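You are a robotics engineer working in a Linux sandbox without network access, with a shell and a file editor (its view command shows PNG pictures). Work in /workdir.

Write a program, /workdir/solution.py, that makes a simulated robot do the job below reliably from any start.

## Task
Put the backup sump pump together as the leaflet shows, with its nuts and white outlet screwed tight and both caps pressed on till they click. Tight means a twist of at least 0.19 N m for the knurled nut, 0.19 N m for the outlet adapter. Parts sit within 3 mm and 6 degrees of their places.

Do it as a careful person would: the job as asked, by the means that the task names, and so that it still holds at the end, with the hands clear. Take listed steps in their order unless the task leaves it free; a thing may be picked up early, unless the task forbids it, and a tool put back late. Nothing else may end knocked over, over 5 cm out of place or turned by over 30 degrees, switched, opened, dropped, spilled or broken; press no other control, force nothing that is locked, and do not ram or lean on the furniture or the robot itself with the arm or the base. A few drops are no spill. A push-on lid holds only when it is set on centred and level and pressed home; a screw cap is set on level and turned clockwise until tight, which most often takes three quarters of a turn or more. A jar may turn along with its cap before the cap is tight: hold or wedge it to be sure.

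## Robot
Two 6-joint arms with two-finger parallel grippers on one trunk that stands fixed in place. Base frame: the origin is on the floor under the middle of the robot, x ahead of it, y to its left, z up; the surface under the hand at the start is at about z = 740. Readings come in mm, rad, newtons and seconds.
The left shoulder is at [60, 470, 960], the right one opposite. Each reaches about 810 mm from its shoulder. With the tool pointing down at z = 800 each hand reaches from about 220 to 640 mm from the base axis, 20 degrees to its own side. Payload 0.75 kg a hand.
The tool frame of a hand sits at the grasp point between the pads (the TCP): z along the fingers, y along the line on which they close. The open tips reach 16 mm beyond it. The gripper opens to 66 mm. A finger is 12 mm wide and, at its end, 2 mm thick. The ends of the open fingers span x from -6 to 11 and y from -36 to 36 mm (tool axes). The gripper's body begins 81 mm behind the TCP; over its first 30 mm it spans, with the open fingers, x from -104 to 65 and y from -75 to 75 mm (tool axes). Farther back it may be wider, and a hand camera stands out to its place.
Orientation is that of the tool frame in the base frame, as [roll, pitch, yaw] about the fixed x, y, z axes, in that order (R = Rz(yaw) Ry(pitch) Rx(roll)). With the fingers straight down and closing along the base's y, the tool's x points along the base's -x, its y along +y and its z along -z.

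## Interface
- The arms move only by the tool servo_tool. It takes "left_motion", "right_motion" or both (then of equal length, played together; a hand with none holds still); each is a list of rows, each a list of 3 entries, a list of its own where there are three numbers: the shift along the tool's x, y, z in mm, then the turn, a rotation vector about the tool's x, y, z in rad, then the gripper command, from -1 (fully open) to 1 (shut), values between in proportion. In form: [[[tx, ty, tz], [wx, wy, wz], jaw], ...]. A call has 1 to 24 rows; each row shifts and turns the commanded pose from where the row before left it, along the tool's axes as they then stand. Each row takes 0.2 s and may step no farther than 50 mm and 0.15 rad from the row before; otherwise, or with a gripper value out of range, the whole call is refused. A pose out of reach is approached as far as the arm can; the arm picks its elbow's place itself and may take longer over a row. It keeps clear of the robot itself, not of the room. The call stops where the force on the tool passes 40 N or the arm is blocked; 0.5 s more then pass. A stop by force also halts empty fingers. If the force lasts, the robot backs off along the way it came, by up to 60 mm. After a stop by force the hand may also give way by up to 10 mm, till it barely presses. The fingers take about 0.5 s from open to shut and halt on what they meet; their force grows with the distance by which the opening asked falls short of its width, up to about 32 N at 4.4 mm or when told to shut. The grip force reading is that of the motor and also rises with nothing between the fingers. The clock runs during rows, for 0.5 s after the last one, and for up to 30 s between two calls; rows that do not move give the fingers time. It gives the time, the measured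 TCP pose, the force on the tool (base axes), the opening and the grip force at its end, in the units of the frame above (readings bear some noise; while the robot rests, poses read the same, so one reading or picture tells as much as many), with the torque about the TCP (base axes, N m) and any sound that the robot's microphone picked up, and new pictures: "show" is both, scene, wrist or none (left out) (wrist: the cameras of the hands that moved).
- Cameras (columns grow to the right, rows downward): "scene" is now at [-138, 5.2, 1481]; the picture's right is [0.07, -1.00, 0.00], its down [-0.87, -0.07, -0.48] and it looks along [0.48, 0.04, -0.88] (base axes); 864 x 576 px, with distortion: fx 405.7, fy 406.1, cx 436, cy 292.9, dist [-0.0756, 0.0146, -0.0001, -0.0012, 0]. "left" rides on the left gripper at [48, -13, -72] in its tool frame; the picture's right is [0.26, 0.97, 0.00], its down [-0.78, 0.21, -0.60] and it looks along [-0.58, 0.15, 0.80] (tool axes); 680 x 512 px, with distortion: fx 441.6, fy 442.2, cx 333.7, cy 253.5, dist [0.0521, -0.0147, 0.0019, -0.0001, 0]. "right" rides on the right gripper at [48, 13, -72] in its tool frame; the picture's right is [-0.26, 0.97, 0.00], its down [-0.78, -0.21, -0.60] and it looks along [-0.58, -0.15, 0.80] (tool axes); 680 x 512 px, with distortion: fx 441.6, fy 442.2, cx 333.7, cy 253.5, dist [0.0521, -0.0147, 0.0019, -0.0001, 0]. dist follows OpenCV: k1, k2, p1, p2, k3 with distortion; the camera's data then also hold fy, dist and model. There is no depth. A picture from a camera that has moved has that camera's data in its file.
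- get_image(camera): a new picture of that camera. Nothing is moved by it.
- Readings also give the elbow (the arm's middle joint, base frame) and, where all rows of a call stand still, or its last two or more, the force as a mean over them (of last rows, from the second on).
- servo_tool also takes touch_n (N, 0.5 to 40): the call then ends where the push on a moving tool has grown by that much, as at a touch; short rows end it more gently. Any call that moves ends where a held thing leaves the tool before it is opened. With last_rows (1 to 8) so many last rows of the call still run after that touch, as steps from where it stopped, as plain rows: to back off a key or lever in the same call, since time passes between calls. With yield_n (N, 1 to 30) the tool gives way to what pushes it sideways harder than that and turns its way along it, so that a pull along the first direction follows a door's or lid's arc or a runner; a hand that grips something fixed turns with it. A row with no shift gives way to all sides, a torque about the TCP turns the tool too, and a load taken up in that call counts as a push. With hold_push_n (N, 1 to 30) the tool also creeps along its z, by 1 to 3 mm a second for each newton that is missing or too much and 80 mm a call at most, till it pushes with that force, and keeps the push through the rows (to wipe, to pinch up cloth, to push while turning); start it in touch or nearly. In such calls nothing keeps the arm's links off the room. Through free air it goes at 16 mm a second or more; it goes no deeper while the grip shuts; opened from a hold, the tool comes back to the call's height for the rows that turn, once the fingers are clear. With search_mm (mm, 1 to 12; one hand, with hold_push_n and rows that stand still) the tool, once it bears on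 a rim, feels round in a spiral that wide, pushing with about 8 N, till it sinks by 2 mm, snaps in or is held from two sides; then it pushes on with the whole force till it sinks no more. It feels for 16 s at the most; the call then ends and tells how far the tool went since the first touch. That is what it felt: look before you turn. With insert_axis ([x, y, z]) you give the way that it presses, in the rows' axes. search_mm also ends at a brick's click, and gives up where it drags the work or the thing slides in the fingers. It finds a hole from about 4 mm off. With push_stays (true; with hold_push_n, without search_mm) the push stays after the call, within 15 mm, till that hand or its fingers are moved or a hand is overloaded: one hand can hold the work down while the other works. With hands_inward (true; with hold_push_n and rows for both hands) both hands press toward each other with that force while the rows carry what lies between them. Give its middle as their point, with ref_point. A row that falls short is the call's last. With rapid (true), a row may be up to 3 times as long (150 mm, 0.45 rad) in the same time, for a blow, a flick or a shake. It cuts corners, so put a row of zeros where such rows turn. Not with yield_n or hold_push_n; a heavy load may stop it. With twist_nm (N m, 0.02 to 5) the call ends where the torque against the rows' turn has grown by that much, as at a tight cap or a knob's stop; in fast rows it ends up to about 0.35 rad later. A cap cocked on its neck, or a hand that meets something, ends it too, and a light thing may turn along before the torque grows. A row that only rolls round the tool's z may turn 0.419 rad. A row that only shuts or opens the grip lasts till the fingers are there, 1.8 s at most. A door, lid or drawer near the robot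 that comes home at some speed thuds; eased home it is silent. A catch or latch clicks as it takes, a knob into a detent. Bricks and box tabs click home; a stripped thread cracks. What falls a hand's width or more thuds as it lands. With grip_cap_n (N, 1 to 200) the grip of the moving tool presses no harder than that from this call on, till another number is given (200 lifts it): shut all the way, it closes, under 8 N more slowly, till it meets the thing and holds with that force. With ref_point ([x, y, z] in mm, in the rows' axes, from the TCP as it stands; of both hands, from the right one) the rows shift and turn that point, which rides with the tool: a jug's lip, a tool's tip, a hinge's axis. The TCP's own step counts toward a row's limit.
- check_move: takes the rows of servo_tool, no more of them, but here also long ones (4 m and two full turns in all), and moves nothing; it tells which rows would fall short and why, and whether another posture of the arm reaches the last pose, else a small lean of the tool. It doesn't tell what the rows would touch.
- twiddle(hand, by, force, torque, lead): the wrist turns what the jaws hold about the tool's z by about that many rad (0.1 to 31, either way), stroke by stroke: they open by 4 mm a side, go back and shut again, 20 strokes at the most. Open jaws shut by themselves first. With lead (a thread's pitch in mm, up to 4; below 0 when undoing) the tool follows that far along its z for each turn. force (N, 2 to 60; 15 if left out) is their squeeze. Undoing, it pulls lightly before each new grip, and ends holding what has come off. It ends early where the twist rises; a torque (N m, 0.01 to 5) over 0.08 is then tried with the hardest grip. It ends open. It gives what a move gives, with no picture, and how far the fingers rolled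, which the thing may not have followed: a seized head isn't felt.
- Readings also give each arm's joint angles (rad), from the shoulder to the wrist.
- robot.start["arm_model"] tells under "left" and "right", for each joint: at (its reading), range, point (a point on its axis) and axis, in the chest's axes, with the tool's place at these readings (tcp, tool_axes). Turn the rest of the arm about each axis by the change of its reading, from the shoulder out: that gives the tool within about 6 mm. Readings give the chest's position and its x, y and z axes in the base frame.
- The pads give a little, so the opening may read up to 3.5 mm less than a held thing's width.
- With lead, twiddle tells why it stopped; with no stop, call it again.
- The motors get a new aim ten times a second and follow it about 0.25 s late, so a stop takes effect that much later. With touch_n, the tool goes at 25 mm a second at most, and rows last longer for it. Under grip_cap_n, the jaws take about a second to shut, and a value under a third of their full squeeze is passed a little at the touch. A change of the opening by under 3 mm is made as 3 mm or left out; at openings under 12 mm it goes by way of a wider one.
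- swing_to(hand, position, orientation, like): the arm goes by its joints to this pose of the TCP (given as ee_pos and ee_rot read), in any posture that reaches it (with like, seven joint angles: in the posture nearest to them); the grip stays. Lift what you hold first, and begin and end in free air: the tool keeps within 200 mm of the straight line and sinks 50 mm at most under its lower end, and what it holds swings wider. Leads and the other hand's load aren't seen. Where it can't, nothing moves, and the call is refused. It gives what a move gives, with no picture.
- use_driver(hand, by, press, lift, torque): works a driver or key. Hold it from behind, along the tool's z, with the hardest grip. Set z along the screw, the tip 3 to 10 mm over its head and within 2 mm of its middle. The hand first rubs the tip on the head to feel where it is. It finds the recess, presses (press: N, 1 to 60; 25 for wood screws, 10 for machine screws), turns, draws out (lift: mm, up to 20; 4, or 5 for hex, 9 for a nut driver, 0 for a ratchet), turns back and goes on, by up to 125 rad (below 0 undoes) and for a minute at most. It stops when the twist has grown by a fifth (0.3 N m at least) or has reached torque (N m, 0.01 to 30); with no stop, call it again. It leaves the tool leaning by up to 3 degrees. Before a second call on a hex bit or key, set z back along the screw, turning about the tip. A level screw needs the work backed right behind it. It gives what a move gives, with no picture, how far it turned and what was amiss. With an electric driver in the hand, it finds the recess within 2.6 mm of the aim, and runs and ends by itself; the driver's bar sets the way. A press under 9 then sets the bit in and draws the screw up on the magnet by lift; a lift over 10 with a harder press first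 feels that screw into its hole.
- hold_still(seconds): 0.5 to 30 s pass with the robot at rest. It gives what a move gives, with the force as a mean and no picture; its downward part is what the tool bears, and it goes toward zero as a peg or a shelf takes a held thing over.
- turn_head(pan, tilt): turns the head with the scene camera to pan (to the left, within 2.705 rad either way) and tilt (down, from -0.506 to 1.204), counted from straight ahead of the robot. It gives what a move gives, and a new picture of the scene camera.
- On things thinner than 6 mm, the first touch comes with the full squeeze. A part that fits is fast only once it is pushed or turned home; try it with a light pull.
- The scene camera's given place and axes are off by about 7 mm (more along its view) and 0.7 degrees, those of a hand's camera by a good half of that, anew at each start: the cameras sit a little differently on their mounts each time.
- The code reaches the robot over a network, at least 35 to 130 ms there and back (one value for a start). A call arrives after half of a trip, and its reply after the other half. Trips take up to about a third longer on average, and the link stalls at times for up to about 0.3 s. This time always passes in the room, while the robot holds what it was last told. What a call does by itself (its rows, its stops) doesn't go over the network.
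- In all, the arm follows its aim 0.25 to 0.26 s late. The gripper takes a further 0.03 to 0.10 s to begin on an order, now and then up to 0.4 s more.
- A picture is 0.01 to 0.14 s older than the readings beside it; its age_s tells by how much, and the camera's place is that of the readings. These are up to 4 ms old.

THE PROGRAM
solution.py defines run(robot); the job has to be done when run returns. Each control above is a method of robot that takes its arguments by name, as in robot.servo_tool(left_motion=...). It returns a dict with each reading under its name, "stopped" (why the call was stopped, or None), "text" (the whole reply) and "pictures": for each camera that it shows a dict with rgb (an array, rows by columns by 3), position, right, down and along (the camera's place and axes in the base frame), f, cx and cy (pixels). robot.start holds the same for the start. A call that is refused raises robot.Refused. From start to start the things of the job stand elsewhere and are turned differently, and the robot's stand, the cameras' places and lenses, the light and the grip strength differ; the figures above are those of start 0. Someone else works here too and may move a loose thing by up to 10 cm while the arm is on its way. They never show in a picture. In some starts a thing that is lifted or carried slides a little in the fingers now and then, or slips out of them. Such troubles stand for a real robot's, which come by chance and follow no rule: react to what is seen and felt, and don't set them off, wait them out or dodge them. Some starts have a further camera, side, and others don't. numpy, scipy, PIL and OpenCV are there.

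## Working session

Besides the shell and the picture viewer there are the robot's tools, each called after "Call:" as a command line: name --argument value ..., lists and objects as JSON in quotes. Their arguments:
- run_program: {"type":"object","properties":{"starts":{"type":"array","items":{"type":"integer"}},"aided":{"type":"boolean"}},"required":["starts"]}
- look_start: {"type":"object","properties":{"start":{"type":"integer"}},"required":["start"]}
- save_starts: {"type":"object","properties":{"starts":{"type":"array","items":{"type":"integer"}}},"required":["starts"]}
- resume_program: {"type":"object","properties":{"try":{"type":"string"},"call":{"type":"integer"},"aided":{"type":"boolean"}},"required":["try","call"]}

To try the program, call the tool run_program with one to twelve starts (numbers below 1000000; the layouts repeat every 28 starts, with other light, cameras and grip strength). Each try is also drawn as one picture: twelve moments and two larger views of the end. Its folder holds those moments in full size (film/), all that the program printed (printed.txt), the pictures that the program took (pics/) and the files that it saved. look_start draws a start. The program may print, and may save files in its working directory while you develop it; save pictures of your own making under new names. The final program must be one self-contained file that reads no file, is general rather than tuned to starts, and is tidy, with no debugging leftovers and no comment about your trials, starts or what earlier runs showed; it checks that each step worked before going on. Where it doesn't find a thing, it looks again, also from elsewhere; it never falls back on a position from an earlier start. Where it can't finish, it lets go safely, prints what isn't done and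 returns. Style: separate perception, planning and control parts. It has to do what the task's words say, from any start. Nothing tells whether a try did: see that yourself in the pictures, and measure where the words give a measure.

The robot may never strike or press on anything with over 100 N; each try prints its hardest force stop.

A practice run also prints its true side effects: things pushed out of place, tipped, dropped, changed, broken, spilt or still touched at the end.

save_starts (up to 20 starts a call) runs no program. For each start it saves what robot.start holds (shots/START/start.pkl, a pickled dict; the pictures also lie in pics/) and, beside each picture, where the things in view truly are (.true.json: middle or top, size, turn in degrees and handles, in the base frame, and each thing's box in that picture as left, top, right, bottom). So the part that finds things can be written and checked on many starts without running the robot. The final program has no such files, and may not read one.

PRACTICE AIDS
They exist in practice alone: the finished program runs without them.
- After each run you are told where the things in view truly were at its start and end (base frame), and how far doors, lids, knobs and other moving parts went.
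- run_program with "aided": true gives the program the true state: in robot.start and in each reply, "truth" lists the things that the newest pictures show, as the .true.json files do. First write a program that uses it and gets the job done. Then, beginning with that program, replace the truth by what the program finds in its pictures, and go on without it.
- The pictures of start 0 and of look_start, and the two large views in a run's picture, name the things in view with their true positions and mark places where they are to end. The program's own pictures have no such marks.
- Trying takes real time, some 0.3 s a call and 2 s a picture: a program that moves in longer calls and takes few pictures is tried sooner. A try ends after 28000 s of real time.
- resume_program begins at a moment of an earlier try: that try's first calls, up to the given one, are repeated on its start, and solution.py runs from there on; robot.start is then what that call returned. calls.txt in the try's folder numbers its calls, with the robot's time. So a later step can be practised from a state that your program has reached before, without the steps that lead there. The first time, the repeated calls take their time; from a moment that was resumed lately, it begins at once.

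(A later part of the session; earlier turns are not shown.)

```bash
cd /workdir/dev; ls; wc -l src/*; cat src/00_head.py src/10_geometry.py src/20_parts.py
```

```text
__pycache__
arm0.py
ba.py
ba2.pkl
ba2.py
build.py
cams_008_start3.pkl
ck
core.py
devlib.py
dog.py
errm.py
fitfinger.py
geo.py
kin.py
lay.py
ld.py
lg
maps.py
mont.py
mounts.pkl
old
ov.py
posed.pkl
posed.py
shapes.py
src
t1.py
t10.py
t11.py
t12.py
t13.py
t14.py
t15.py
t16.py
t17.py
t18.py
t2.py
t3.py
t4.py
t5.py
t6.py
t7.py
t8.py
t9.py
tones.pkl
topv.py
vis.py
x1.py
x2.py
x3.py
x4.py
x5.py
x6.py
x7.py
x8.py
   14 src/00_head.py
  173 src/10_geometry.py
  151 src/20_parts.py
  315 src/30_vision.py
  280 src/40_world.py
  185 src/45_bench.py
  434 src/50_plan.py
  126 src/60_control.py
  219 src/70_skills.py
 1897 total
"""Assemble the backup sump pump with two soft arms and their hand cameras.

The file has five parts: geometry, the parts of the pump, perception, planning and control.
Lengths are in mm and angles in rad; a pose is a 4 x 4 matrix.
"""
import itertools
from dataclasses import dataclass

import cv2
import numpy as np
from scipy import ndimage
from scipy.optimize import least_squares
from scipy.spatial.distance import cdist
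from scipy.spatial.transform import Rotation


# ======================================================================================
# Geometry
# ======================================================================================

X, Y, Z = range(3)
TABLE = 740.0
SIDE = {'left': 1.0, 'right': -1.0}
OTHER = {'left': 'right', 'right': 'left'}
SHOULDER = {hand: np.array([60.0, 470.0 * side, 960.0]) for hand, side in SIDE.items()}
JOINT_AXES = (Z, Y, Y, Z, Y, Z)
JOINT_ORIGINS = ((0, 0, 0), (0, 0, 0), (60, 0, 300), (0, 0, 200), (0, 0, 100), (0, 0, 105))
UPPER_ARM, FOREARM, HAND_LENGTH = np.hypot(60, 300), 300.0, 200.0
ELBOW_STRAIGHT = np.arctan2(60, 300)
LINK_MASSES = ((1, 0.8, (20, 0, 200)), (2, 0.4, (0, 0, 100)), (3, 0.45, (0, 0, 60)), (5, 0.9, (0, 0, 0)))
FINGERTIP = 16.0
PAD_TIP = np.array([3.0, 0.0, FINGERTIP])
OPEN = 66.0
UP = np.array([0.0, 0.0, 1.0])


def turn(axis, angle):
    angle = np.asarray(angle, float)
    pose = np.tile(np.eye(4), angle.shape + (1, 1))
    i, j = (axis + 1) % 3, (axis + 2) % 3
    pose[..., i, i] = pose[..., j, j] = np.cos(angle)
    pose[..., j, i] = np.sin(angle)
    pose[..., i, j] = -np.sin(angle)
    return pose


def shift(offset):
    offset = np.asarray(offset, float)
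    pose = np.tile(np.eye(4), offset.shape[:-1] + (1, 1))
    pose[..., :3, 3] = offset
    return pose


def lift(height):
    return shift(np.multiply.outer(height, (0, 0, 1)))


def inverse(pose):
    return np.linalg.inv(pose)


def carry(pose, points):
    """Points of a frame, in the frame that holds the pose."""
    return points @ np.swapaxes(pose[..., :3, :3], -1, -2) + pose[..., None, :3, 3]


def spot(pose, point):
    return pose[..., :3, :3] @ np.asarray(point, float) + pose[..., :3, 3]


def from_twist(twist):
    pose = shift(twist[:3])
    pose[:3, :3] = Rotation.from_rotvec(twist[3:]).as_matrix()
    return pose


def to_twist(pose):
    return np.r_[pose[:3, 3], Rotation.from_matrix(pose[:3, :3]).as_rotvec()]


def adjoint(pose):
    """Matrix that takes a twist from a frame into the frame that holds its pose."""
    result = np.kron(np.eye(2), pose[:3, :3])
    result[:3, 3:] = np.cross(pose[:3, 3], pose[:3, :3], axis=0)
    return result


def norm(vectors):
    return np.linalg.norm(vectors, axis=-1)


def unit(vectors):
    return vectors / np.maximum(norm(vectors), 1e-9)[..., None]


def wrap(angle):
    return (angle + np.pi) % (2 * np.pi) - np.pi


def bearing(vector):
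    return np.arctan2(vector[..., 1], vector[..., 0])


def heading(angle):
    return np.stack([np.cos(angle), np.sin(angle), 0 * angle], -1)


def tilt_of(pose):
    return np.arccos(np.clip(pose[..., 2, 2], -1, 1))


def pointing(yaw, lean):
    """Tool turned fingers down, closing level, with the fingers leaning towards the bearing yaw."""
    return turn(Z, yaw) @ turn(Y, np.pi - np.asarray(lean))


def link_frames(joints):
    """Frames of the six joints and of the tool, seen from the shoulder."""
    frames, pose = [], np.eye(4)
    for i, (axis, origin) in enumerate(zip(JOINT_AXES, JOINT_ORIGINS)):
        pose = pose @ shift(origin) @ turn(axis, joints[..., i])
        frames.append(pose)
    return frames + [pose @ lift(HAND_LENGTH - JOINT_ORIGINS[5][2])]


def joints_for(pose):
    """Joint angles, elbow up, for tool poses seen from the shoulder; the elbow is straight if out of reach."""
    wrist = spot(pose, (0, 0, -HAND_LENGTH))
    cosine = (norm(wrist) ** 2 - UPPER_ARM ** 2 - FOREARM ** 2) / (2 * UPPER_ARM * FOREARM)
    bend = np.arccos(np.clip(cosine, -1, 1))
    waist, elbow = bearing(wrist), bend + ELBOW_STRAIGHT
    shoulder = (np.arctan2(norm(wrist[..., :2]), wrist[..., 2]) - ELBOW_STRAIGHT
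                - np.arctan2(FOREARM * np.sin(bend), UPPER_ARM + FOREARM * np.cos(bend)))
    rest = turn(Y, -shoulder - elbow) @ turn(Z, -waist) @ pose
    return np.stack([waist, shoulder, elbow, bearing(rest[..., :3, 2]), tilt_of(rest),
                     np.arctan2(rest[..., 2, 1], -rest[..., 2, 0])], -1)


def tip_motion(joints):
    """How the fingertips shift and turn for a turn of each joint."""
    frames = link_frames(joints)
    tip = spot(frames[6], PAD_TIP)
    return np.array([np.r_[np.cross(frame[:3, axis], tip - frame[:3, 3]), frame[:3, axis]]
                     for frame, axis in zip(frames, JOINT_AXES)]).T


def gravity_torques(joints):
    """Torque in N m that the weight of the arm puts on each joint."""
    frames = link_frames(joints)
    torques = np.zeros(np.shape(joints))
    for link, mass, centre in LINK_MASSES:
        for i in range(link + 1):
            lever, axis = spot(frames[link], centre) - frames[i][..., :3, 3], frames[i][..., :3, JOINT_AXES[i]]
            torques[..., i] += (axis[..., 1] * lever[..., 0] - axis[..., 0] * lever[..., 1]) * mass * 9.81e-3
    return torques


def finger_corners(length):
    """Corners (x, distance outside the opening) of a finger's section at a length from its tip."""
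    back, front = -1.8 - 0.354 * length, 8 + 0.204 * length
    inner, outer = 0.097 * length, 2.3 + 0.424 * length
    return np.array([(back, inner), (front, inner), (front, outer), (back, outer)])


def finger_point(side, corner, length, width):
    x, outside = finger_corners(length)[corner]
    return np.array([x, side * (width / 2 + outside), FINGERTIP - length])


def hand_spheres(hand, width):
    """Spheres (x, y, z, radius) that fill the gripper, in the tool frame."""
    spheres = [(x, y, -97, 18) for x in (-8, 8) for y in np.linspace(-63, 63, 6)]
    spheres += [(55, -13 * SIDE[hand], -88, 15), (-82, 0, -125, 30), (-45, 0, -125, 22), (0, 0, -130, 33),
                (0, 0, -165, 33), (0, 0, -200, 38)]
    for side in (-1, 1):
        spheres += [(x, side * (width / 2 + 21), -64, 15) for x in (-18, 0, 18)]
        for length in (1.5, 5, 9.5, 15, 22, 30, 40, 52, 66):
            (back, inner), _, (front, outer), _ = finger_corners(length)
            radius = (outer - inner) / 2
            spheres += [(x, side * (width / 2 + inner + radius), FINGERTIP - length, radius)
                        for x in np.linspace(back + 0.8 * radius, front - 0.8 * radius, 3)]
    return np.array(spheres)


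def corner_distance(a, b):
    """Signed distance from the region where both a and b are negative."""
    return np.hypot(np.maximum(a, 0), np.maximum(b, 0)) + np.minimum(np.maximum(a, b), 0)


# ======================================================================================
# The parts of the pump
# ======================================================================================

MATERIALS = ('table', 'wood', 'mirror', 'dark', 'steel', 'brass', 'white', 'grey', 'green', 'yellow', 'red', 'orange',
             'blue')


class Shape:
    """A rigid thing made of upright bodies of revolution and of boxes.

    A body is (x, y, profile). Its profile names materials and lists (radius, height) corners, from the
    bottom round the outside to the top. A box is (low corner, high corner, yaw, material). The solids are
    upright tubes (x, y, inner radius, outer radius, bottom, top) that stand in for it in collision checks.
    """

    def __init__(self, *bodies, boxes=(), solids=None):
        faces, rims = [], []
        for x, y, profile in bodies:
            corners, material = [], 0
            for entry in profile:
                if isinstance(entry, str):
                    material = MATERIALS.index(entry)
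                else:
                    corners.append((*entry, material))
            faces += [(x, y, *a[:2], *b) for a, b in zip(corners, corners[1:])]
            normals = [unit(np.array([b[1] - a[1], a[0] - b[0]])) for a, b in zip(corners, corners[1:])]
            for corner, below, above in zip(corners, normals[:1] + normals, normals + normals[-1:]):
                if corner[0] > 0 and (below @ above < 0.99 or below is above):
                    rims.append((x, y, *corner[:2], *unit(below + above)))
        self.faces, self.rims = np.array(faces, float).reshape(-1, 7), np.array(rims, float).reshape(-1, 6)
        self.boxes = [(np.array(low, float), np.array(high, float), turn(Z, yaw)[:3, :3]) for low, high, yaw, _ in boxes]
        self.materials = np.array([face[6] for face in faces] + [MATERIALS.index(box[3]) for box in boxes])
        self.hull = self.outline(np.array([0.0, 0.0, 1e4]), 8.0)[0]
        self.height, self.radius = self.hull[:, 2].max(), norm(self.hull[:, :2]).max()
        self.solids = np.array(solids or [(0, 0, 0, self.radius, 0, self.height)], float)
        self.round = len(bodies) == 1 and not boxes

    def distance(self, points):
        """Signed distance of points from the solids."""
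        x, y, z = np.moveaxis(points.astype(np.float32), -1, 0)[..., None]
        cx, cy, inner, outer, low, high = self.solids.astype(np.float32).T
        radius = np.hypot(x - cx, y - cy)
        across = np.maximum(radius - outer, np.where(inner > 0, inner - radius, -np.inf))
        return corner_distance(across, np.maximum(z - high, low - z)).min(-1)

    def cast(self, origin, rays):
        """Distance along each ray to the shape (infinite for a miss) and the face that it meets."""
        x, y, r0, z0, r1, z1, _ = self.faces.T
        ox, oy, (dx, dy, dz) = origin[0] - x, origin[1] - y, rays.T[:, :, None]
        flat = z0 == z1
        with np.errstate(all='ignore'):
            slope = np.where(flat, 0, (r1 - r0) / (z1 - z0))
            radius = r0 + slope * (origin[2] - z0)
            a, b = dx * dx + dy * dy - (slope * dz) ** 2, ox * dx + oy * dy - radius * slope * dz
            root = np.sqrt(b * b - a * (ox * ox + oy * oy - radius * radius))
            depth = np.full(a.shape, np.inf)
            for t in ((-b - root) / a, (-b + root) / a):
                z = origin[2] + t * dz
                depth = np.where(~flat & (t > 0) & ((z - z0) * (z - z1) <= 0) & (t < depth), t, depth)
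            t = (z0 - origin[2]) / dz
            radius = np.hypot(ox + t * dx, oy + t * dy)
            depth = np.where(flat & (t > 0) & ((radius - r0) * (radius - r1) <= 0), t, depth)
            for low, high, axes in self.boxes:
                a, b = (low - origin @ axes) / (rays @ axes), (high - origin @ axes) / (rays @ axes)
                near, far = np.minimum(a, b).max(1), np.maximum(a, b).min(1)
                depth = np.c_[depth, np.where((near < far) & (near > 0), near, np.inf)]
        return depth.min(1), depth.argmin(1)

    def outline(self, eye, step):
        """Points, tangents and outward normals of all lines that may show as edges from the eye."""
        lines = []

        def add(points, tangents, normals):
            lines.append(np.hstack(np.broadcast_arrays(points, tangents, normals)))

        def add_straight(start, end, normal):
            count = max(1, int(norm(end - start) / step))
            add(start + np.outer((np.arange(count) + 0.5) / count, end - start), unit(end - start), normal)

        for x, y, radius, z, outward, upward in self.rims:
            count = int(np.clip(2 * np.pi * radius / step, 8, 120))
            radial = heading((np.arange(count) + 0.5) * 2 * np.pi / count)
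            add((x, y, z) + radius * radial, np.cross(UP, radial), outward * radial + upward * UP)
        for x, y, r0, z0, r1, z1, _ in self.faces:
            outward, upward = unit(np.array([z1 - z0, r0 - r1]))
            sight = eye - (x, y, z0)
            if outward > 0.2 and z1 - z0 > 0.7 * step:
                cosine = (r0 - upward * sight[2] / outward) / max(norm(sight[:2]), 1e-6)
                for radial in heading(bearing(sight) + np.arccos(cosine) * np.array([-1, 1])) if abs(cosine) < 1 else ():
                    add_straight((x, y, z0) + r0 * radial, (x, y, z1) + r1 * radial, outward * radial + upward * UP)
        for low, high, axes in self.boxes:
            for a, b in itertools.combinations(np.array(list(itertools.product((0, 1), repeat=3))), 2):
                if np.abs(a - b).sum() == 1:
                    add_straight(axes @ np.where(a, high, low), axes @ np.where(b, high, low), axes @ unit(a + b - 1.0))
        return np.hsplit(np.vstack(lines), 3)


def lathe(*profile, solids=None):
    return Shape((0, 0, profile), solids=solids)


STUD_ANGLES = np.radians([90, 210, 330])
STUDS = 64 * heading(STUD_ANGLES)[:, :2]
OUTLET, SOCKET = (118.0, 0.0), (-116.0, 0.0)
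PINS = ((-8.0, 0.0), (8.0, 0.0))
PLAIN = ('shaft', 'rack')
IN_RACK = {'shaft': (60.0, 0.0, 4.0), 'rod': (-60.0, 0.0, 4.0)}

SHAPES = {
    'housing': Shape(
        (0, 0, ['dark', (0, 0), (73, 0), (76, 3), (76, 43), (74, 46), (44, 46), (44, 50), (41, 50), (41, 22),
                (4.5, 22), (4.5, 2)]),
        (*OUTLET, ['dark', (0, 0), (25, 0), (25, 50), (19.6, 50), 'brass', (19.6, 60), (17.8, 62), (14.7, 62),
                   (14.7, 42), 'dark', (9, 42), (9, 10)]),
        (*SOCKET, ['dark', (0, 0), (15, 0), (15, 30), (6.5, 30), (4.7, 28.5), (4.7, 5)]),
        *[(x, y, ['dark', (2.8, 46), (2.8, 70), 'steel', (2.8, 83), (2, 84), (0, 84)]) for x, y in STUDS],
        boxes=[((70, -15, 0), (98, 15, 30), 0, 'dark'), ((-105, -9, 0), (-70, 9, 17), 0, 'dark')],
        solids=[(0, 0, 0, 76, 0, 22), (0, 0, 41, 76, 0, 46), (0, 0, 41, 44, 0, 50), (85, 0, 0, 17, 0, 30),
                (*OUTLET, 0, 25, 0, 42), (*OUTLET, 14.7, 25, 0, 50), (*OUTLET, 14.7, 19.6, 0, 62),
                (*SOCKET, 0, 15, 0, 30), (-82, 0, 0, 10, 0, 17), (-95, 0, 0, 10, 0, 17),
                *[(x, y, 0, 3, 0, 84) for x, y in STUDS]]),
    'shaft': lathe('mirror', (0, 0), (2.7, 0), (4, 1.5), (4, 74.5), 'steel', (2.7, 76), (0, 76)),
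    'impeller': lathe('yellow', (4.3, 0), (38, 0), (38, 3), (12, 3), (12, 18), 'mirror', (12, 34), 'dark', (12, 49.5),
                      (10, 52), (4.3, 52), (4.3, 0), solids=[(0, 0, 0, 38, 0, 14), (0, 0, 0, 12, 0, 52)]),
    'ring': lathe('red', (45.7, 0), (53, 0), (53, 6), (45.7, 6), (45.7, 0), solids=[(0, 0, 45.7, 53, 0, 6)]),
    'motor': Shape(
        (0, 0, ['green', (0, 0), (55, 0), (55, 5.5), (28, 5.5), (28, 60), (26, 62), (20, 62), 'dark', (20, 67), (0, 67)]),
        *[(x, y, ['green', (3.3, 0), (10, 0), (10, 20), (3.3, 20), 'dark', (3.3, 0)]) for x, y in STUDS],
        *[(x, y, ['brass', (2.9, 67), (2.9, 73), (0, 73)]) for x, y in PINS],
        solids=[(0, 0, 0, 55, 0, 12), (0, 0, 0, 28, 0, 62), (0, 0, 0, 20, 0, 67), (0, 0, 0, 11, 0, 73),
                *[(x, y, 0, 10, 0, 20) for x, y in STUDS]]),
    'nut': lathe('mirror', (3, 0), (8, 0), (8, 3.9), (12, 3.9), (12, 16.6), 'steel', (3, 16.6), 'dark', (3, 0)),
    'poppet': lathe('blue', (0, 0), (6.3, 0), (6.3, 8), (13.4, 8), (13.4, 12), (5.9, 12), (5.9, 37), (5, 38), (0, 38),
                    solids=[(0, 0, 0, 13.4, 0, 12), (0, 0, 0, 5.9, 0, 38)]),
    'adapter': lathe('white', (20, 0), (25.8, 0), (25.8, 24), (21.5, 24), (21.5, 47), (18, 47), (17, 45.5), (17, 25),
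                     (10.7, 25), 'dark', (10.7, 12), solids=[(0, 0, 0, 25.8, 0, 24), (0, 0, 0, 21.5, 0, 47)]),
    'riser': lathe('grey', (13, 0), (15.5, 0), (16.7, 1.2), (16.7, 78.8), (15.5, 80), (13, 80), (13, 0)),
    'rod': lathe('brass', (0, 0), (2.7, 0), (4, 1.5), (4, 18), (6.2, 18), (6.2, 21), (4, 21), (4, 133.5), (2.7, 135),
                 (0, 135), solids=[(0, 0, 0, 4, 0, 135), (0, 0, 0, 6.2, 18, 21)]),
    'bumper': lathe('dark', (4.3, 0), (11, 0), (11, 14), (4.3, 14), (4.3, 0)),
    'float': lathe('orange', (5.5, 0), (19, 0), (24, 5), (24, 45), (19, 50), (5.5, 50), (5.5, 0)),
    'cap': lathe('dark', (0, 0), (24.7, 0), (24.7, 17), (20, 20), (0, 20)),
    'stop': lathe('red', (0, 0), (10.4, 0), (10.4, 15.5), (8, 19), (0, 19)),
    'rack': Shape(
        (0, 0, ['dark', (7, 22.05), (0, 22.05)]),
        boxes=[((-85, -20, 21.5), (85, 20, 22), 0, 'wood'), ((-85, -20, 0), (85, 20, 21.5), 0, 'table')],
        solids=[(x, 0, 0, 23, 0, 22) for x in np.linspace(-70, 70, 7)]),
}
```

```bash
cd /workdir/dev; cat src/50_plan.py
```

```text
# ======================================================================================
# Planning: holds, free space and paths
# ======================================================================================

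JOINT_LOW = np.array([-2.9, -1.6, 0.0, -2.8, 0.4, -2.9])
JOINT_HIGH = np.array([2.9, 1.15, 2.9, 2.8, 2.1, 2.9])
LEAST_BEND = 0.28
DECK = (178.0, 885.0)
LEANS = np.radians([0, 10, 19, 27, 34, 41, 48, 54, -15, -30, -45])
SPINS = turn(Z, np.arange(24) * np.pi / 12)


@dataclass
class Grip:
    """The fingers meet a part this high, this far from their tips and this far from its axis.

    A part that is to be handed over may be taken at one of the lower heights.
    """
    width: float
    height: float
    depth: float
    offset: float = 0.0
    play: float = 20.0
    lower: tuple = ()

    @property
    def opening(self):
        return min(self.width + self.play, OPEN)

    def holds(self, leans=LEANS, spins=SPINS, height=None, tilt=0.0):
        """Tool poses in the part's frame, for each lean and side and for each spin about the part's axis."""
        pinch = shift(self.depth * UP - PAD_TIP)
        sides = (self.offset, -self.offset) if self.offset else (0,)
        return np.array([spins @ shift((0, y, height or self.height)) @ turn(X, -np.sign(y) * tilt) @ pointing(0, lean) @ pinch
                         for lean in leans for y in sides])


GRIPS = {
    'housing': Grip(35, 35, 9, offset=58.5, play=18),
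    'shaft': Grip(8, 65, 9, lower=(32, 40)), 'impeller': Grip(24, 40, 10), 'ring': Grip(7.3, 4, 3.5, offset=49.3, play=16),
    'motor': Grip(56, 45, 13), 'nut': Grip(24.4, 11.5, 5.5), 'poppet': Grip(11.8, 33, 5.5), 'adapter': Grip(43, 37, 9),
    'riser': Grip(33.4, 62, 13, lower=(22,)), 'rod': Grip(8, 118, 11, lower=(50, 75)), 'bumper': Grip(22, 9, 5.5),
    'float': Grip(48, 33, 11), 'cap': Grip(49.4, 10.5, 6.5), 'stop': Grip(20.8, 10.5, 6.5),
}


def part_spheres(shape, pose):
    """Small spheres on the rims of a part's solids."""
    points = [(x, y, z) + radius * direction for x, y, _, radius, low, high in shape.solids
              for z in np.linspace(low, high, 2 + int((high - low) / 25))
              for direction in heading(np.linspace(0, 2 * np.pi, 4 + int(radius / 3), endpoint=False))]
    return np.c_[carry(pose, np.array(points)), np.zeros(len(points))]


def padded(spheres):
    """Radii of a hand's spheres, with an allowance that grows away from the fingertips."""
    return spheres[:, 3] + 0.035 * norm(spheres[:, :3] - FINGERTIP * UP)


class Space:
    """What a hand has to keep clear of: bodies (shape, pose), and the other hand if that is named."""

    def __init__(self, world, bench, but=(), extra=(), other=None):
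        self.world, self.bench, self.other = world, bench, other
        self.bodies = [(thing.shape, thing.pose) for thing in world.known(but) if not thing.in_hand] + list(extra)

    def distance(self, points, limit=70.0):
        """Signed distance of points from all things, the bench top, the tall furniture and the robot's deck."""
        x, _, z = points.T
        nearest = np.minimum(z - TABLE + 3, corner_distance(x - DECK[0], z - DECK[1]))
        nearest = np.minimum(nearest, self.bench.at(self.bench.room, points))
        for shape, pose in self.bodies:
            hull = carry(pose, shape.hull)
            near = np.flatnonzero(((points > hull.min(0) - limit) & (points < hull.max(0) + limit)).all(1))
            nearest[near] = np.minimum(nearest[near], shape.distance(carry(inverse(pose), points[near])))
        if self.other:
            arm = self.world.arms[self.other]
            spheres, local = hand_spheres(self.other, arm.width), carry(inverse(arm.tool()), points)
            near = np.flatnonzero(norm(local) < 300)
            nearest[near] = np.minimum(nearest[near], (cdist(local[near], spheres[:, :3]) - padded(spheres)).min(1))
        return nearest

    def clearance(self, tools, spheres):
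        """The least gap of the spheres at each tool pose."""
        centres = carry(tools, spheres[:, :3])
        return (self.distance(centres.reshape(-1, 3)).reshape(centres.shape[:-1]) - padded(spheres)).min(-1)

    def posture_cost(self, hand, tools):
        """How awkward the arm is at each tool pose; infinite if out of reach."""
        joints, bend = self.world.arms[hand].readings_for(tools)
        cost = (6 * np.maximum(0, 0.6 - bend) + 2 * np.maximum(0, 0.8 - joints[..., 4]) + 0.5 * joints[..., 3] ** 2
                + 0.12 * joints[..., 5] ** 2 + 1.2 * tilt_of(tools @ turn(Y, np.pi)))
        reached = (bend > LEAST_BEND) & ((joints > JOINT_LOW) & (joints < JOINT_HIGH)).all(-1)
        return np.where(reached, cost, np.inf)

    def cost(self, hand, tools, width, rise):
        """Cost of being at each tool pose, and that much above it, with the fingers this wide; infinite if it can't be."""
        cost = np.maximum(self.posture_cost(hand, tools), self.posture_cost(hand, lift(rise) @ tools))
        reached = np.isfinite(cost)
        cost[reached] += gap_cost(self.clearance(tools[reached], hand_spheres(hand, width)))
        return cost


def gap_cost(gap):
    return np.where(gap > 0.5, 0.35 * np.maximum(0, 7 - gap), 20 - 5 * gap) + np.where(gap > -2, 0, np.inf)


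def cheapest(cost):
    return np.unravel_index(np.argmin(cost), np.shape(cost))


def between(start, end, step, angle=0.1):
    """Poses along the straight way from one pose to another, without the first."""
    offset, twist = end[:3, 3] - start[:3, 3], to_twist(inverse(start) @ end)
    count = int(max(norm(offset) / step, norm(twist[3:]) / angle)) + 1
    return np.array([shift(offset * k) @ start @ from_twist(np.r_[0, 0, 0, twist[3:] * k])
                     for k in np.arange(1, count + 1) / count])


def raised(arm, tool, height):
    """A tool pose lifted to at least a height, and drawn towards the shoulder as far as that needs."""
    tool = lift(max(0.0, height - tool[2, 3])) @ tool
    inward = heading(bearing(SHOULDER[arm.hand] - spot(tool, (0, 0, -HAND_LENGTH))))
    options = shift(np.outer(np.arange(0, 200, 4.0), inward)) @ tool
    return options[np.argmax(arm.readings_for(options)[1] > LEAST_BEND)]


def plan_path(space, arm, goal, spheres):
    """Joint readings along a way to a tool pose: direct if that is clear, else up, over and down."""
    start, best = arm.tool(), (-np.inf, None)
    for height in (0, 800, 830, 870, 910, 950, 1000, 1060):
        up, over = raised(arm, start, height), raised(arm, goal, height)
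        rising, sinking = (arm.readings_for(between(a, b, 25))[0] for a, b in ((start, up), (over, goal)))
        first, last = rising[-1], arm.readings_for(over)[0]
        count = int(np.abs((last - first) * (1.6, 1.6, 1.2, 1, 1, 0.8)).max() / 0.05) + 1
        joints = np.vstack([rising, np.linspace(first, last, count + 1)[1:], sinking])
        tools = arm.tool(joints)
        from_ends = np.minimum(norm(tools[:, :3, 3] - start[:3, 3]), norm(tools[:, :3, 3] - goal[:3, 3]))
        gaps = space.clearance(np.array([start, *tools]), spheres)
        wanted = np.minimum(min(gaps[0], gaps[-1]) - 2 + 0.12 * from_ends, 28)
        spare = (gaps[1:] - wanted).min()
        best = max(best, (spare, joints), key=lambda option: option[0])
        if spare >= 0:
            break
    return best[1]


FIRST_VIEWS = (((470, 300), 350, -0.1, 1.3), ((640, 220), 430, 0.2, 0.5), ((600, -50), 450, 0.3, -0.3),
               ((330, -50), 420, 0.0, 0.6), ((340, 170), 400, -0.25, -0.7))


def viewing(hand, targets, distance, lean, spin):
    """Tool poses from which the hand's camera has these points in view, above the gap between the fingers."""
    sight = spot(nominal_mount(hand), unit(np.array([0, -0.25, 1])) * distance)
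    return shift(targets) @ pointing(bearing(targets - SHOULDER[hand]), lean) @ turn(Z, spin * SIDE[hand]) @ shift(-sight)


def best_view(space, hand, window, interest):
    """The tool pose whose picture, masked like the window, shows most of what is of interest; and how much."""
    points, weights = space.bench.points[::4, ::4].reshape(-1, 3), interest[::4, ::4].ravel()
    points, weights = (values[weights > 0.02 * weights.max()] for values in (points, weights))
    targets = space.bench.points[8::14, 8::14].reshape(-1, 3)
    ways = itertools.product((300, 400), (-0.3, 0.1, 0.5), (-0.7, 0.3, 1.3))
    tools = np.concatenate([viewing(hand, targets, *way) for way in ways])
    tools = tools[space.posture_cost(hand, tools) < 3]
    tools = tools[space.clearance(tools, hand_spheres(hand, OPEN)) > 25]
    gains = well_shown(window, carry(inverse(tools @ nominal_mount(hand)), points)) @ weights
    return gains.max(), tools[gains.argmax()]


# ======================================================================================
# Planning: how each part gets to its seat
# ======================================================================================

RESTAGING, HANDING_OVER = 5.0, 7.0
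MEETING_PLACE = np.array([370.0, 0.0, 990.0])


@dataclass
class Seat:
    """A part's place in the frame of the part that takes it, with heights above that place.

    At the entry the two parts first meet, and at the release the fingers let go. A part with a pitch is then screwed
    down, and one that clicks is pressed on.
    """
    name: str
    base: str
    place: tuple
    entry: float
    release: float = 0.0
    pitch: float = 0.0
    clicks: bool = False


SEATS = [
    Seat('shaft', 'housing', (0, 0, 6), 18), Seat('impeller', 'shaft', (0, 0, 20), 56),
    Seat('ring', 'housing', (0, 0, 46), 4, 4), Seat('motor', 'housing', (0, 0, 52), 32),
    *[Seat('nut', 'housing', (x, y, 72), 12, 6, pitch=1.0) for x, y in STUDS],
    Seat('poppet', 'housing', (*OUTLET, 36), 18), Seat('adapter', 'housing', (*OUTLET, 50), 12, 7, pitch=2.2),
    Seat('riser', 'adapter', (0, 0, 25), 22), Seat('rod', 'housing', (*SOCKET, 12), 18),
    Seat('bumper', 'rod', (0, 0, 21), 114, 4), Seat('float', 'rod', (0, 0, 35), 100),
    Seat('cap', 'motor', (0, 0, 62), 11, 4, clicks=True), Seat('stop', 'rod', (0, 0, 123), 12, 4, clicks=True),
]


@dataclass
class Leg:
    """One carry of a part: the hand, its pose in the part's frame, and where to: 'goal', 'bench' or 'hand'."""
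    cost: float
    hand: str = None
    hold: np.ndarray = None
    to: str = 'goal'
    site: np.ndarray = None


def blindness(hand, holds):
    """Cost of holds in which the hand's camera doesn't see the foot of the part."""
    x, y, z = np.moveaxis(inverse(holds @ nominal_mount(hand))[..., :3, 3], -1, 0)
    return 8 * np.clip(np.abs(np.arctan2(y, z)) - 0.42, 0, 0.3)


def delivery_costs(space, thing, goal, rise):
    """For each hand and each of a part's usual holds, the cost of bringing the part down to a goal."""
    grip = GRIPS[thing.name]
    holds = grip.holds()
    costs = np.array([space.cost(hand, goal @ holds, grip.width + 8, rise) + blindness(hand, holds[:, :1]) for hand in SIDE])
    return np.broadcast_to(costs.min(-1, keepdims=True), costs.shape) if thing.shape.round else costs


def plan_leg(space, thing, to_go, spots=()):
    """The first carry of the cheapest route to a goal, by way of free spots on the bench if that is cheaper."""
    grip = GRIPS[thing.name]
    holds = grip.holds()

    def costs(site):
        return np.array([space.cost(hand, site @ holds, grip.opening, 40) for hand in SIDE])

    taking, target = costs(thing.pose), np.full(to_go.shape, -1)
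    sites = [site @ spin for site in spots for spin in (SPINS[:1] if thing.shape.round else SPINS[::3])]
    if sites and (taking + to_go).min() > to_go.min() + RESTAGING:
        tables = np.array([costs(site) for site in spots])
        tables = (tables.min(-1, keepdims=True) if thing.shape.round else
                  np.array([np.roll(table, -k, -1) for table in tables for k in range(0, len(SPINS), 3)]))
        for _ in range(2):
            onward = tables + (tables + to_go).min((1, 2, 3), keepdims=True) + RESTAGING
            target, to_go = np.where(onward.min(0) < to_go, onward.argmin(0), target), np.minimum(onward.min(0), to_go)
    best = cheapest(taking + to_go)
    leg = Leg((taking + to_go)[best], list(SIDE)[best[0]], holds[best[1:]])
    if target[best] >= 0:
        leg.to, leg.site = 'bench', sites[target[best]]
    return leg


def plan_meeting(space, thing, giver, given, to_go):
    """How the other hand takes a part out of the giver's hold: the cost, the part's pose in the air and the new hold."""
    grip, taker = GRIPS[thing.name], OTHER[giver]
    cost = to_go[list(SIDE).index(taker)].ravel()
    holds, cost = grip.holds().reshape(-1, 4, 4)[np.isfinite(cost)], cost[np.isfinite(cost)]
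    giving, taking = hand_spheres(giver, grip.width + 12), hand_spheres(taker, grip.opening)
    gaps = np.full(len(holds), np.inf)
    for giver_back, taker_back in ((0, 0), (0, 25), (0, 55), (25, 0), (55, 0)):
        centres = carry(holds @ lift(-taker_back), taking[:, :3]).reshape(-1, 3)
        distances = cdist(centres, carry(given @ lift(-giver_back), giving[:, :3])) - padded(giving)
        gaps = np.minimum(gaps, (distances.min(1).reshape(len(holds), len(taking)) - padded(taking)).min(1))
    cost = cost + gap_cost(gaps - 2)
    best = np.argsort(cost)[:30]
    if not len(best) or np.isinf(cost[best[0]]):
        return np.inf, None, None
    aims = np.concatenate([pointing(np.arange(12) * np.pi / 6, lean) for lean in (0.25, 0.6, 0.95, 1.3)])
    tools = (shift(MEETING_PLACE) @ aims[:, None] @ SPINS[::2]).reshape(-1, 4, 4)
    tools = tools[space.posture_cost(giver, tools) < 5]
    takers = tools[:, None] @ inverse(given) @ holds[best]
    crossing = sum(np.maximum(0, 70 - SIDE[hand] * spot(poses, -HAND_LENGTH * UP)[..., 1])
                   for hand, poses in ((giver, tools[:, None]), (taker, takers)))
    total = (space.posture_cost(giver, tools)[:, None] + cost[best] + 0.05 * crossing
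             + np.maximum(space.posture_cost(taker, takers), space.posture_cost(taker, takers @ lift(-70))))
    offer, hold = cheapest(total)
    return total.min(), tools[offer] @ inverse(given), holds[best[hold]]


def plan_handover(space, thing, to_go):
    """The cheapest way to pick a part up so that the other hand can take it over."""
    grip, options = GRIPS[thing.name], []
    for hand, height in itertools.product(SIDE, grip.lower):
        holds = grip.holds(height=height)
        costs = space.cost(hand, thing.pose @ holds, grip.opening, 40)
        options += [(row.min(), hand, circuit[row.argmin()]) for row, circuit in zip(costs, holds) if np.isfinite(row.min())]
    legs = [Leg(cost + HANDING_OVER + plan_meeting(space, thing, hand, hold, to_go)[0], hand, hold, 'hand')
            for cost, hand, hold in options]
    return min(legs, key=lambda leg: leg.cost, default=Leg(np.inf))


def free_spots(space, thing, remoteness, count=8):
    """Poses on the bare bench top with room for the fingers, the least remote first."""
    if thing.name in IN_RACK:
        return []
    points = space.bench.points[::3, ::3].reshape(-1, 3)
    points = points[space.bench.at(space.bench.bare, points) > thing.shape.radius + 14]
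    for shape, pose in space.bodies:
        for x, y, _, radius, _, top in shape.solids:
            room = radius + thing.shape.radius + 16 + 0.25 * min(pose[2, 3] + top - TABLE, 160)
            points = points[norm((points - spot(pose, (x, y, 0)))[:, :2]) > room]
    spots = []
    while len(points) and len(spots) < count:
        spots.append(points[remoteness(points).argmin()])
        points = points[norm(points - spots[-1]) > 55]
    return [shift(place) for place in spots]


def reach_to(points):
    """Level distances of points from the left and the right shoulder."""
    return np.array([norm((points - shoulder)[..., :2]) for shoulder in SHOULDER.values()])


def plan_route(space, thing, goal, rise):
    """The first carry on the cheapest of all routes to a goal."""
    to_go = delivery_costs(space, thing, goal, rise)
    leg = plan_leg(space, thing, to_go, free_spots(space, thing, lambda points: reach_to(points).max(0)))
    if leg.cost > to_go.min() + HANDING_OVER + 4:
        leg = min(leg, plan_handover(space, thing, to_go), key=lambda option: option.cost)
    note('leg', thing.name, leg.hand, leg.to, leg.cost, 'goal', to_go.min((1, 2)), 'lean', leg.hold is not None and np.degrees(np.pi - tilt_of(leg.hold)))
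    return leg


def best_spin(space, hand, thing, site, rise):
    """The turn about its axis with which a held part is best brought to a site; None if there is no way."""
    spins = turn(Z, np.arange(48) * np.pi / 24) if thing.shape.round else SPINS[:1]
    cost = space.cost(hand, site @ spins @ inverse(thing.local), GRIPS[thing.name].width + 8, rise)
    return spins[cost.argmin()] if np.isfinite(cost.min()) else None


def plan_stroke(space, name, site):
    """The hand and the tool poses, in the site's frame, of the widest clockwise stroke on a screw part; and its cost."""
    grip, options = GRIPS[name], []
    holds = grip.holds(LEANS[:4], turn(Z, -np.arange(72) * np.pi / 36)) @ shift((1.5, 0, 0))
    for hand, circuit in itertools.product(SIDE, holds):
        cost = space.cost(hand, site @ circuit, grip.width + 7, 15)
        order = np.roll(np.arange(len(circuit)), -cost.argmax())
        runs, count = ndimage.label(cost[order] < 5.5)
        for run in (order[runs == label] for label in range(1, count + 1)):
            run = run[max(0, len(run) - 29) // 2:][:29]
            options.append((40 / len(run) + 0.5 * cost[run].mean() + 6 * tilt_of(circuit[0] @ turn(Y, np.pi)), hand, circuit[run]))
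    return min(options, key=lambda option: option[0], default=(np.inf, None, None))


def plan_push(space, thing):
    """The hand, and its pose in a part's frame, that best presses on the part's top with shut fingers."""
    holds = Grip(0, thing.shape.height, 0).holds()
    costs = np.array([space.cost(hand, thing.pose @ holds, 0, 30) + 3 * np.maximum(0, 1.1 - arm.readings_for(thing.pose @ holds)[1])
                      for hand, arm in space.world.arms.items()])
    return list(SIDE)[cheapest(costs)[0]], holds[cheapest(costs)[1:]]


# ======================================================================================
# Planning: drawing the housing within reach
# ======================================================================================

TUG, TUG_SKEWS, TUG_REACH = 28.0, np.radians([-26, 0, 26]), 695.0
SCREW_REACH, CARRY_REACH = 580.0, 650.0


def plan_drag(world, bench):
    """The cheapest series of tugs (hand, direction, pose) on the housing, and the parts that are in its way.

    The housing is too heavy to lift, and a hand can only draw it roughly towards its own shoulder.
    """
    housing = world['housing']
    things = world.known([housing])
    discs = np.array([(*spot(thing.pose, (x, y, 0)), radius + (24 if thing.shape.radius < 45 else 8), index)
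                      for index, thing in enumerate(things) for x, y, _, radius, _, _ in thing.shape.solids]
                     + [(*bench.rest, 72, len(things))])
    prices = [{'rack': np.inf, 'ring': np.inf, 'shaft': np.inf, 'rod': np.inf, 'motor': 5.0}.get(thing.name, 1.5) for thing in things]
    prices, axes = prices + [np.inf], housing.pose[:3, :2]
    screws = np.vstack([STUDS, OUTLET]) @ axes.T

    def depths(place):
        local = (discs[:, :3] - place) @ axes
        return discs[:, 3] - housing.shape.distance(np.c_[local, np.full(len(local), 10.0)])

    def awkwardness(place):
        return ((np.maximum(0, reach_to(place + screws).min(0) - SCREW_REACH) ** 2).sum() / 150
                + np.maximum(0, reach_to(place).min(0) - 520) * 0.01
                + np.maximum(0, reach_to(place)[np.argmin(reach_to(world['motor'].place))] - CARRY_REACH) ** 2 / 600)

    allowed = np.maximum(depths(housing.place) + 1, 0)
    routes = [(0.0, housing.place, (), frozenset())]
    best = (awkwardness(housing.place), (), frozenset())
    for _ in range(10):
        onward = {}
        for (cost, place, tugs, blockers), hand, skew in itertools.product(routes, SIDE, TUG_SKEWS):
            direction = heading(bearing(SHOULDER[hand] - place) + skew)
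            there = place + TUG * direction
            if norm((place - SHOULDER[hand])[:2]) > TUG_REACH or bench.at(bench.margin, there) < 80:
                continue
            met = frozenset(discs[depths(there) > allowed, 4].astype(int)) - blockers
            cost += 0.4 + 0.3 * abs(skew) + sum(prices[index] for index in met) + 0.7 * bool(tugs and tugs[-1][0] != hand)
            cell = (hand, *np.rint(there[:2] / 12))
            if cost < min(best[0], onward.get(cell, (np.inf,))[0]):
                onward[cell] = (cost, there, tugs + ((hand, direction, shift(there - housing.place) @ housing.pose),), blockers | met)
        routes = list(onward.values())
        best = min([best] + [(cost + awkwardness(place), *rest) for cost, place, *rest in routes], key=lambda option: option[0])
    return best[1], [things[index] for index in best[2]]


def plan_clearing(world, bench, thing, tugs):
    """The carry that takes a part out of the housing's way, towards the hand that will need it."""
    housing, seat = world['housing'], next(seat for seat in SEATS if seat.name == thing.name)
    way = [(housing.shape, shift(offset) @ pose) for _, _, pose in tugs for offset in 22 * heading(np.arange(4) * np.pi / 2)]
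    tower = {'adapter': OUTLET, 'rod': SOCKET}.get(seat.base, seat.place[:2])
    user = np.argmin(reach_to(spot(tugs[-1][2], (*tower, 0))))
    spots = free_spots(Space(world, bench, [thing], way), thing,
                       lambda points: norm(points - thing.place) + 3 * np.maximum(0, reach_to(points)[user] - 560), 6)
    space, legs = Space(world, bench), []
    for rank, site in enumerate(spots):
        site = site @ turn(Z, bearing(thing.pose[:3, 0]))
        leg = plan_leg(space, thing, delivery_costs(Space(world, bench, [thing]), thing, site, 40))
        legs.append(Leg(leg.cost + 0.5 * rank, leg.hand, leg.hold, 'bench', site))
    return min(legs, key=lambda leg: leg.cost, default=Leg(np.inf))


def plan_tug(space, hand, direction, last=None):
    """The hold on the chamber's wall for a tug in a direction, best like the last one; None if there is none."""
    housing, grip = space.world['housing'], GRIPS['housing']
    holds = np.concatenate([grip.holds(np.radians(np.arange(-30, 31, 10)), turn(Z, np.arange(48) * np.pi / 24), tilt=tilt)
                            for tilt in (0.07, 0.15)]).reshape(-1, 4, 4)
    tools = housing.pose @ holds
    askew = 1 - unit((spot(tools, PAD_TIP) - housing.place) * (1, 1, 0)) @ direction
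    cost = (space.cost(hand, tools, grip.opening, 40) + 14 * askew + 12 * np.abs(tools[:, 2, 1])
            + 4 * np.maximum(0, 1.1 - space.world.arms[hand].readings_for(tools)[1]))
    if last is not None:
        cost += 1.0 * (np.abs(holds - last).max((1, 2)) > 1e-6)
    return holds[cost.argmin()] if cost.min() < 20 else None
```

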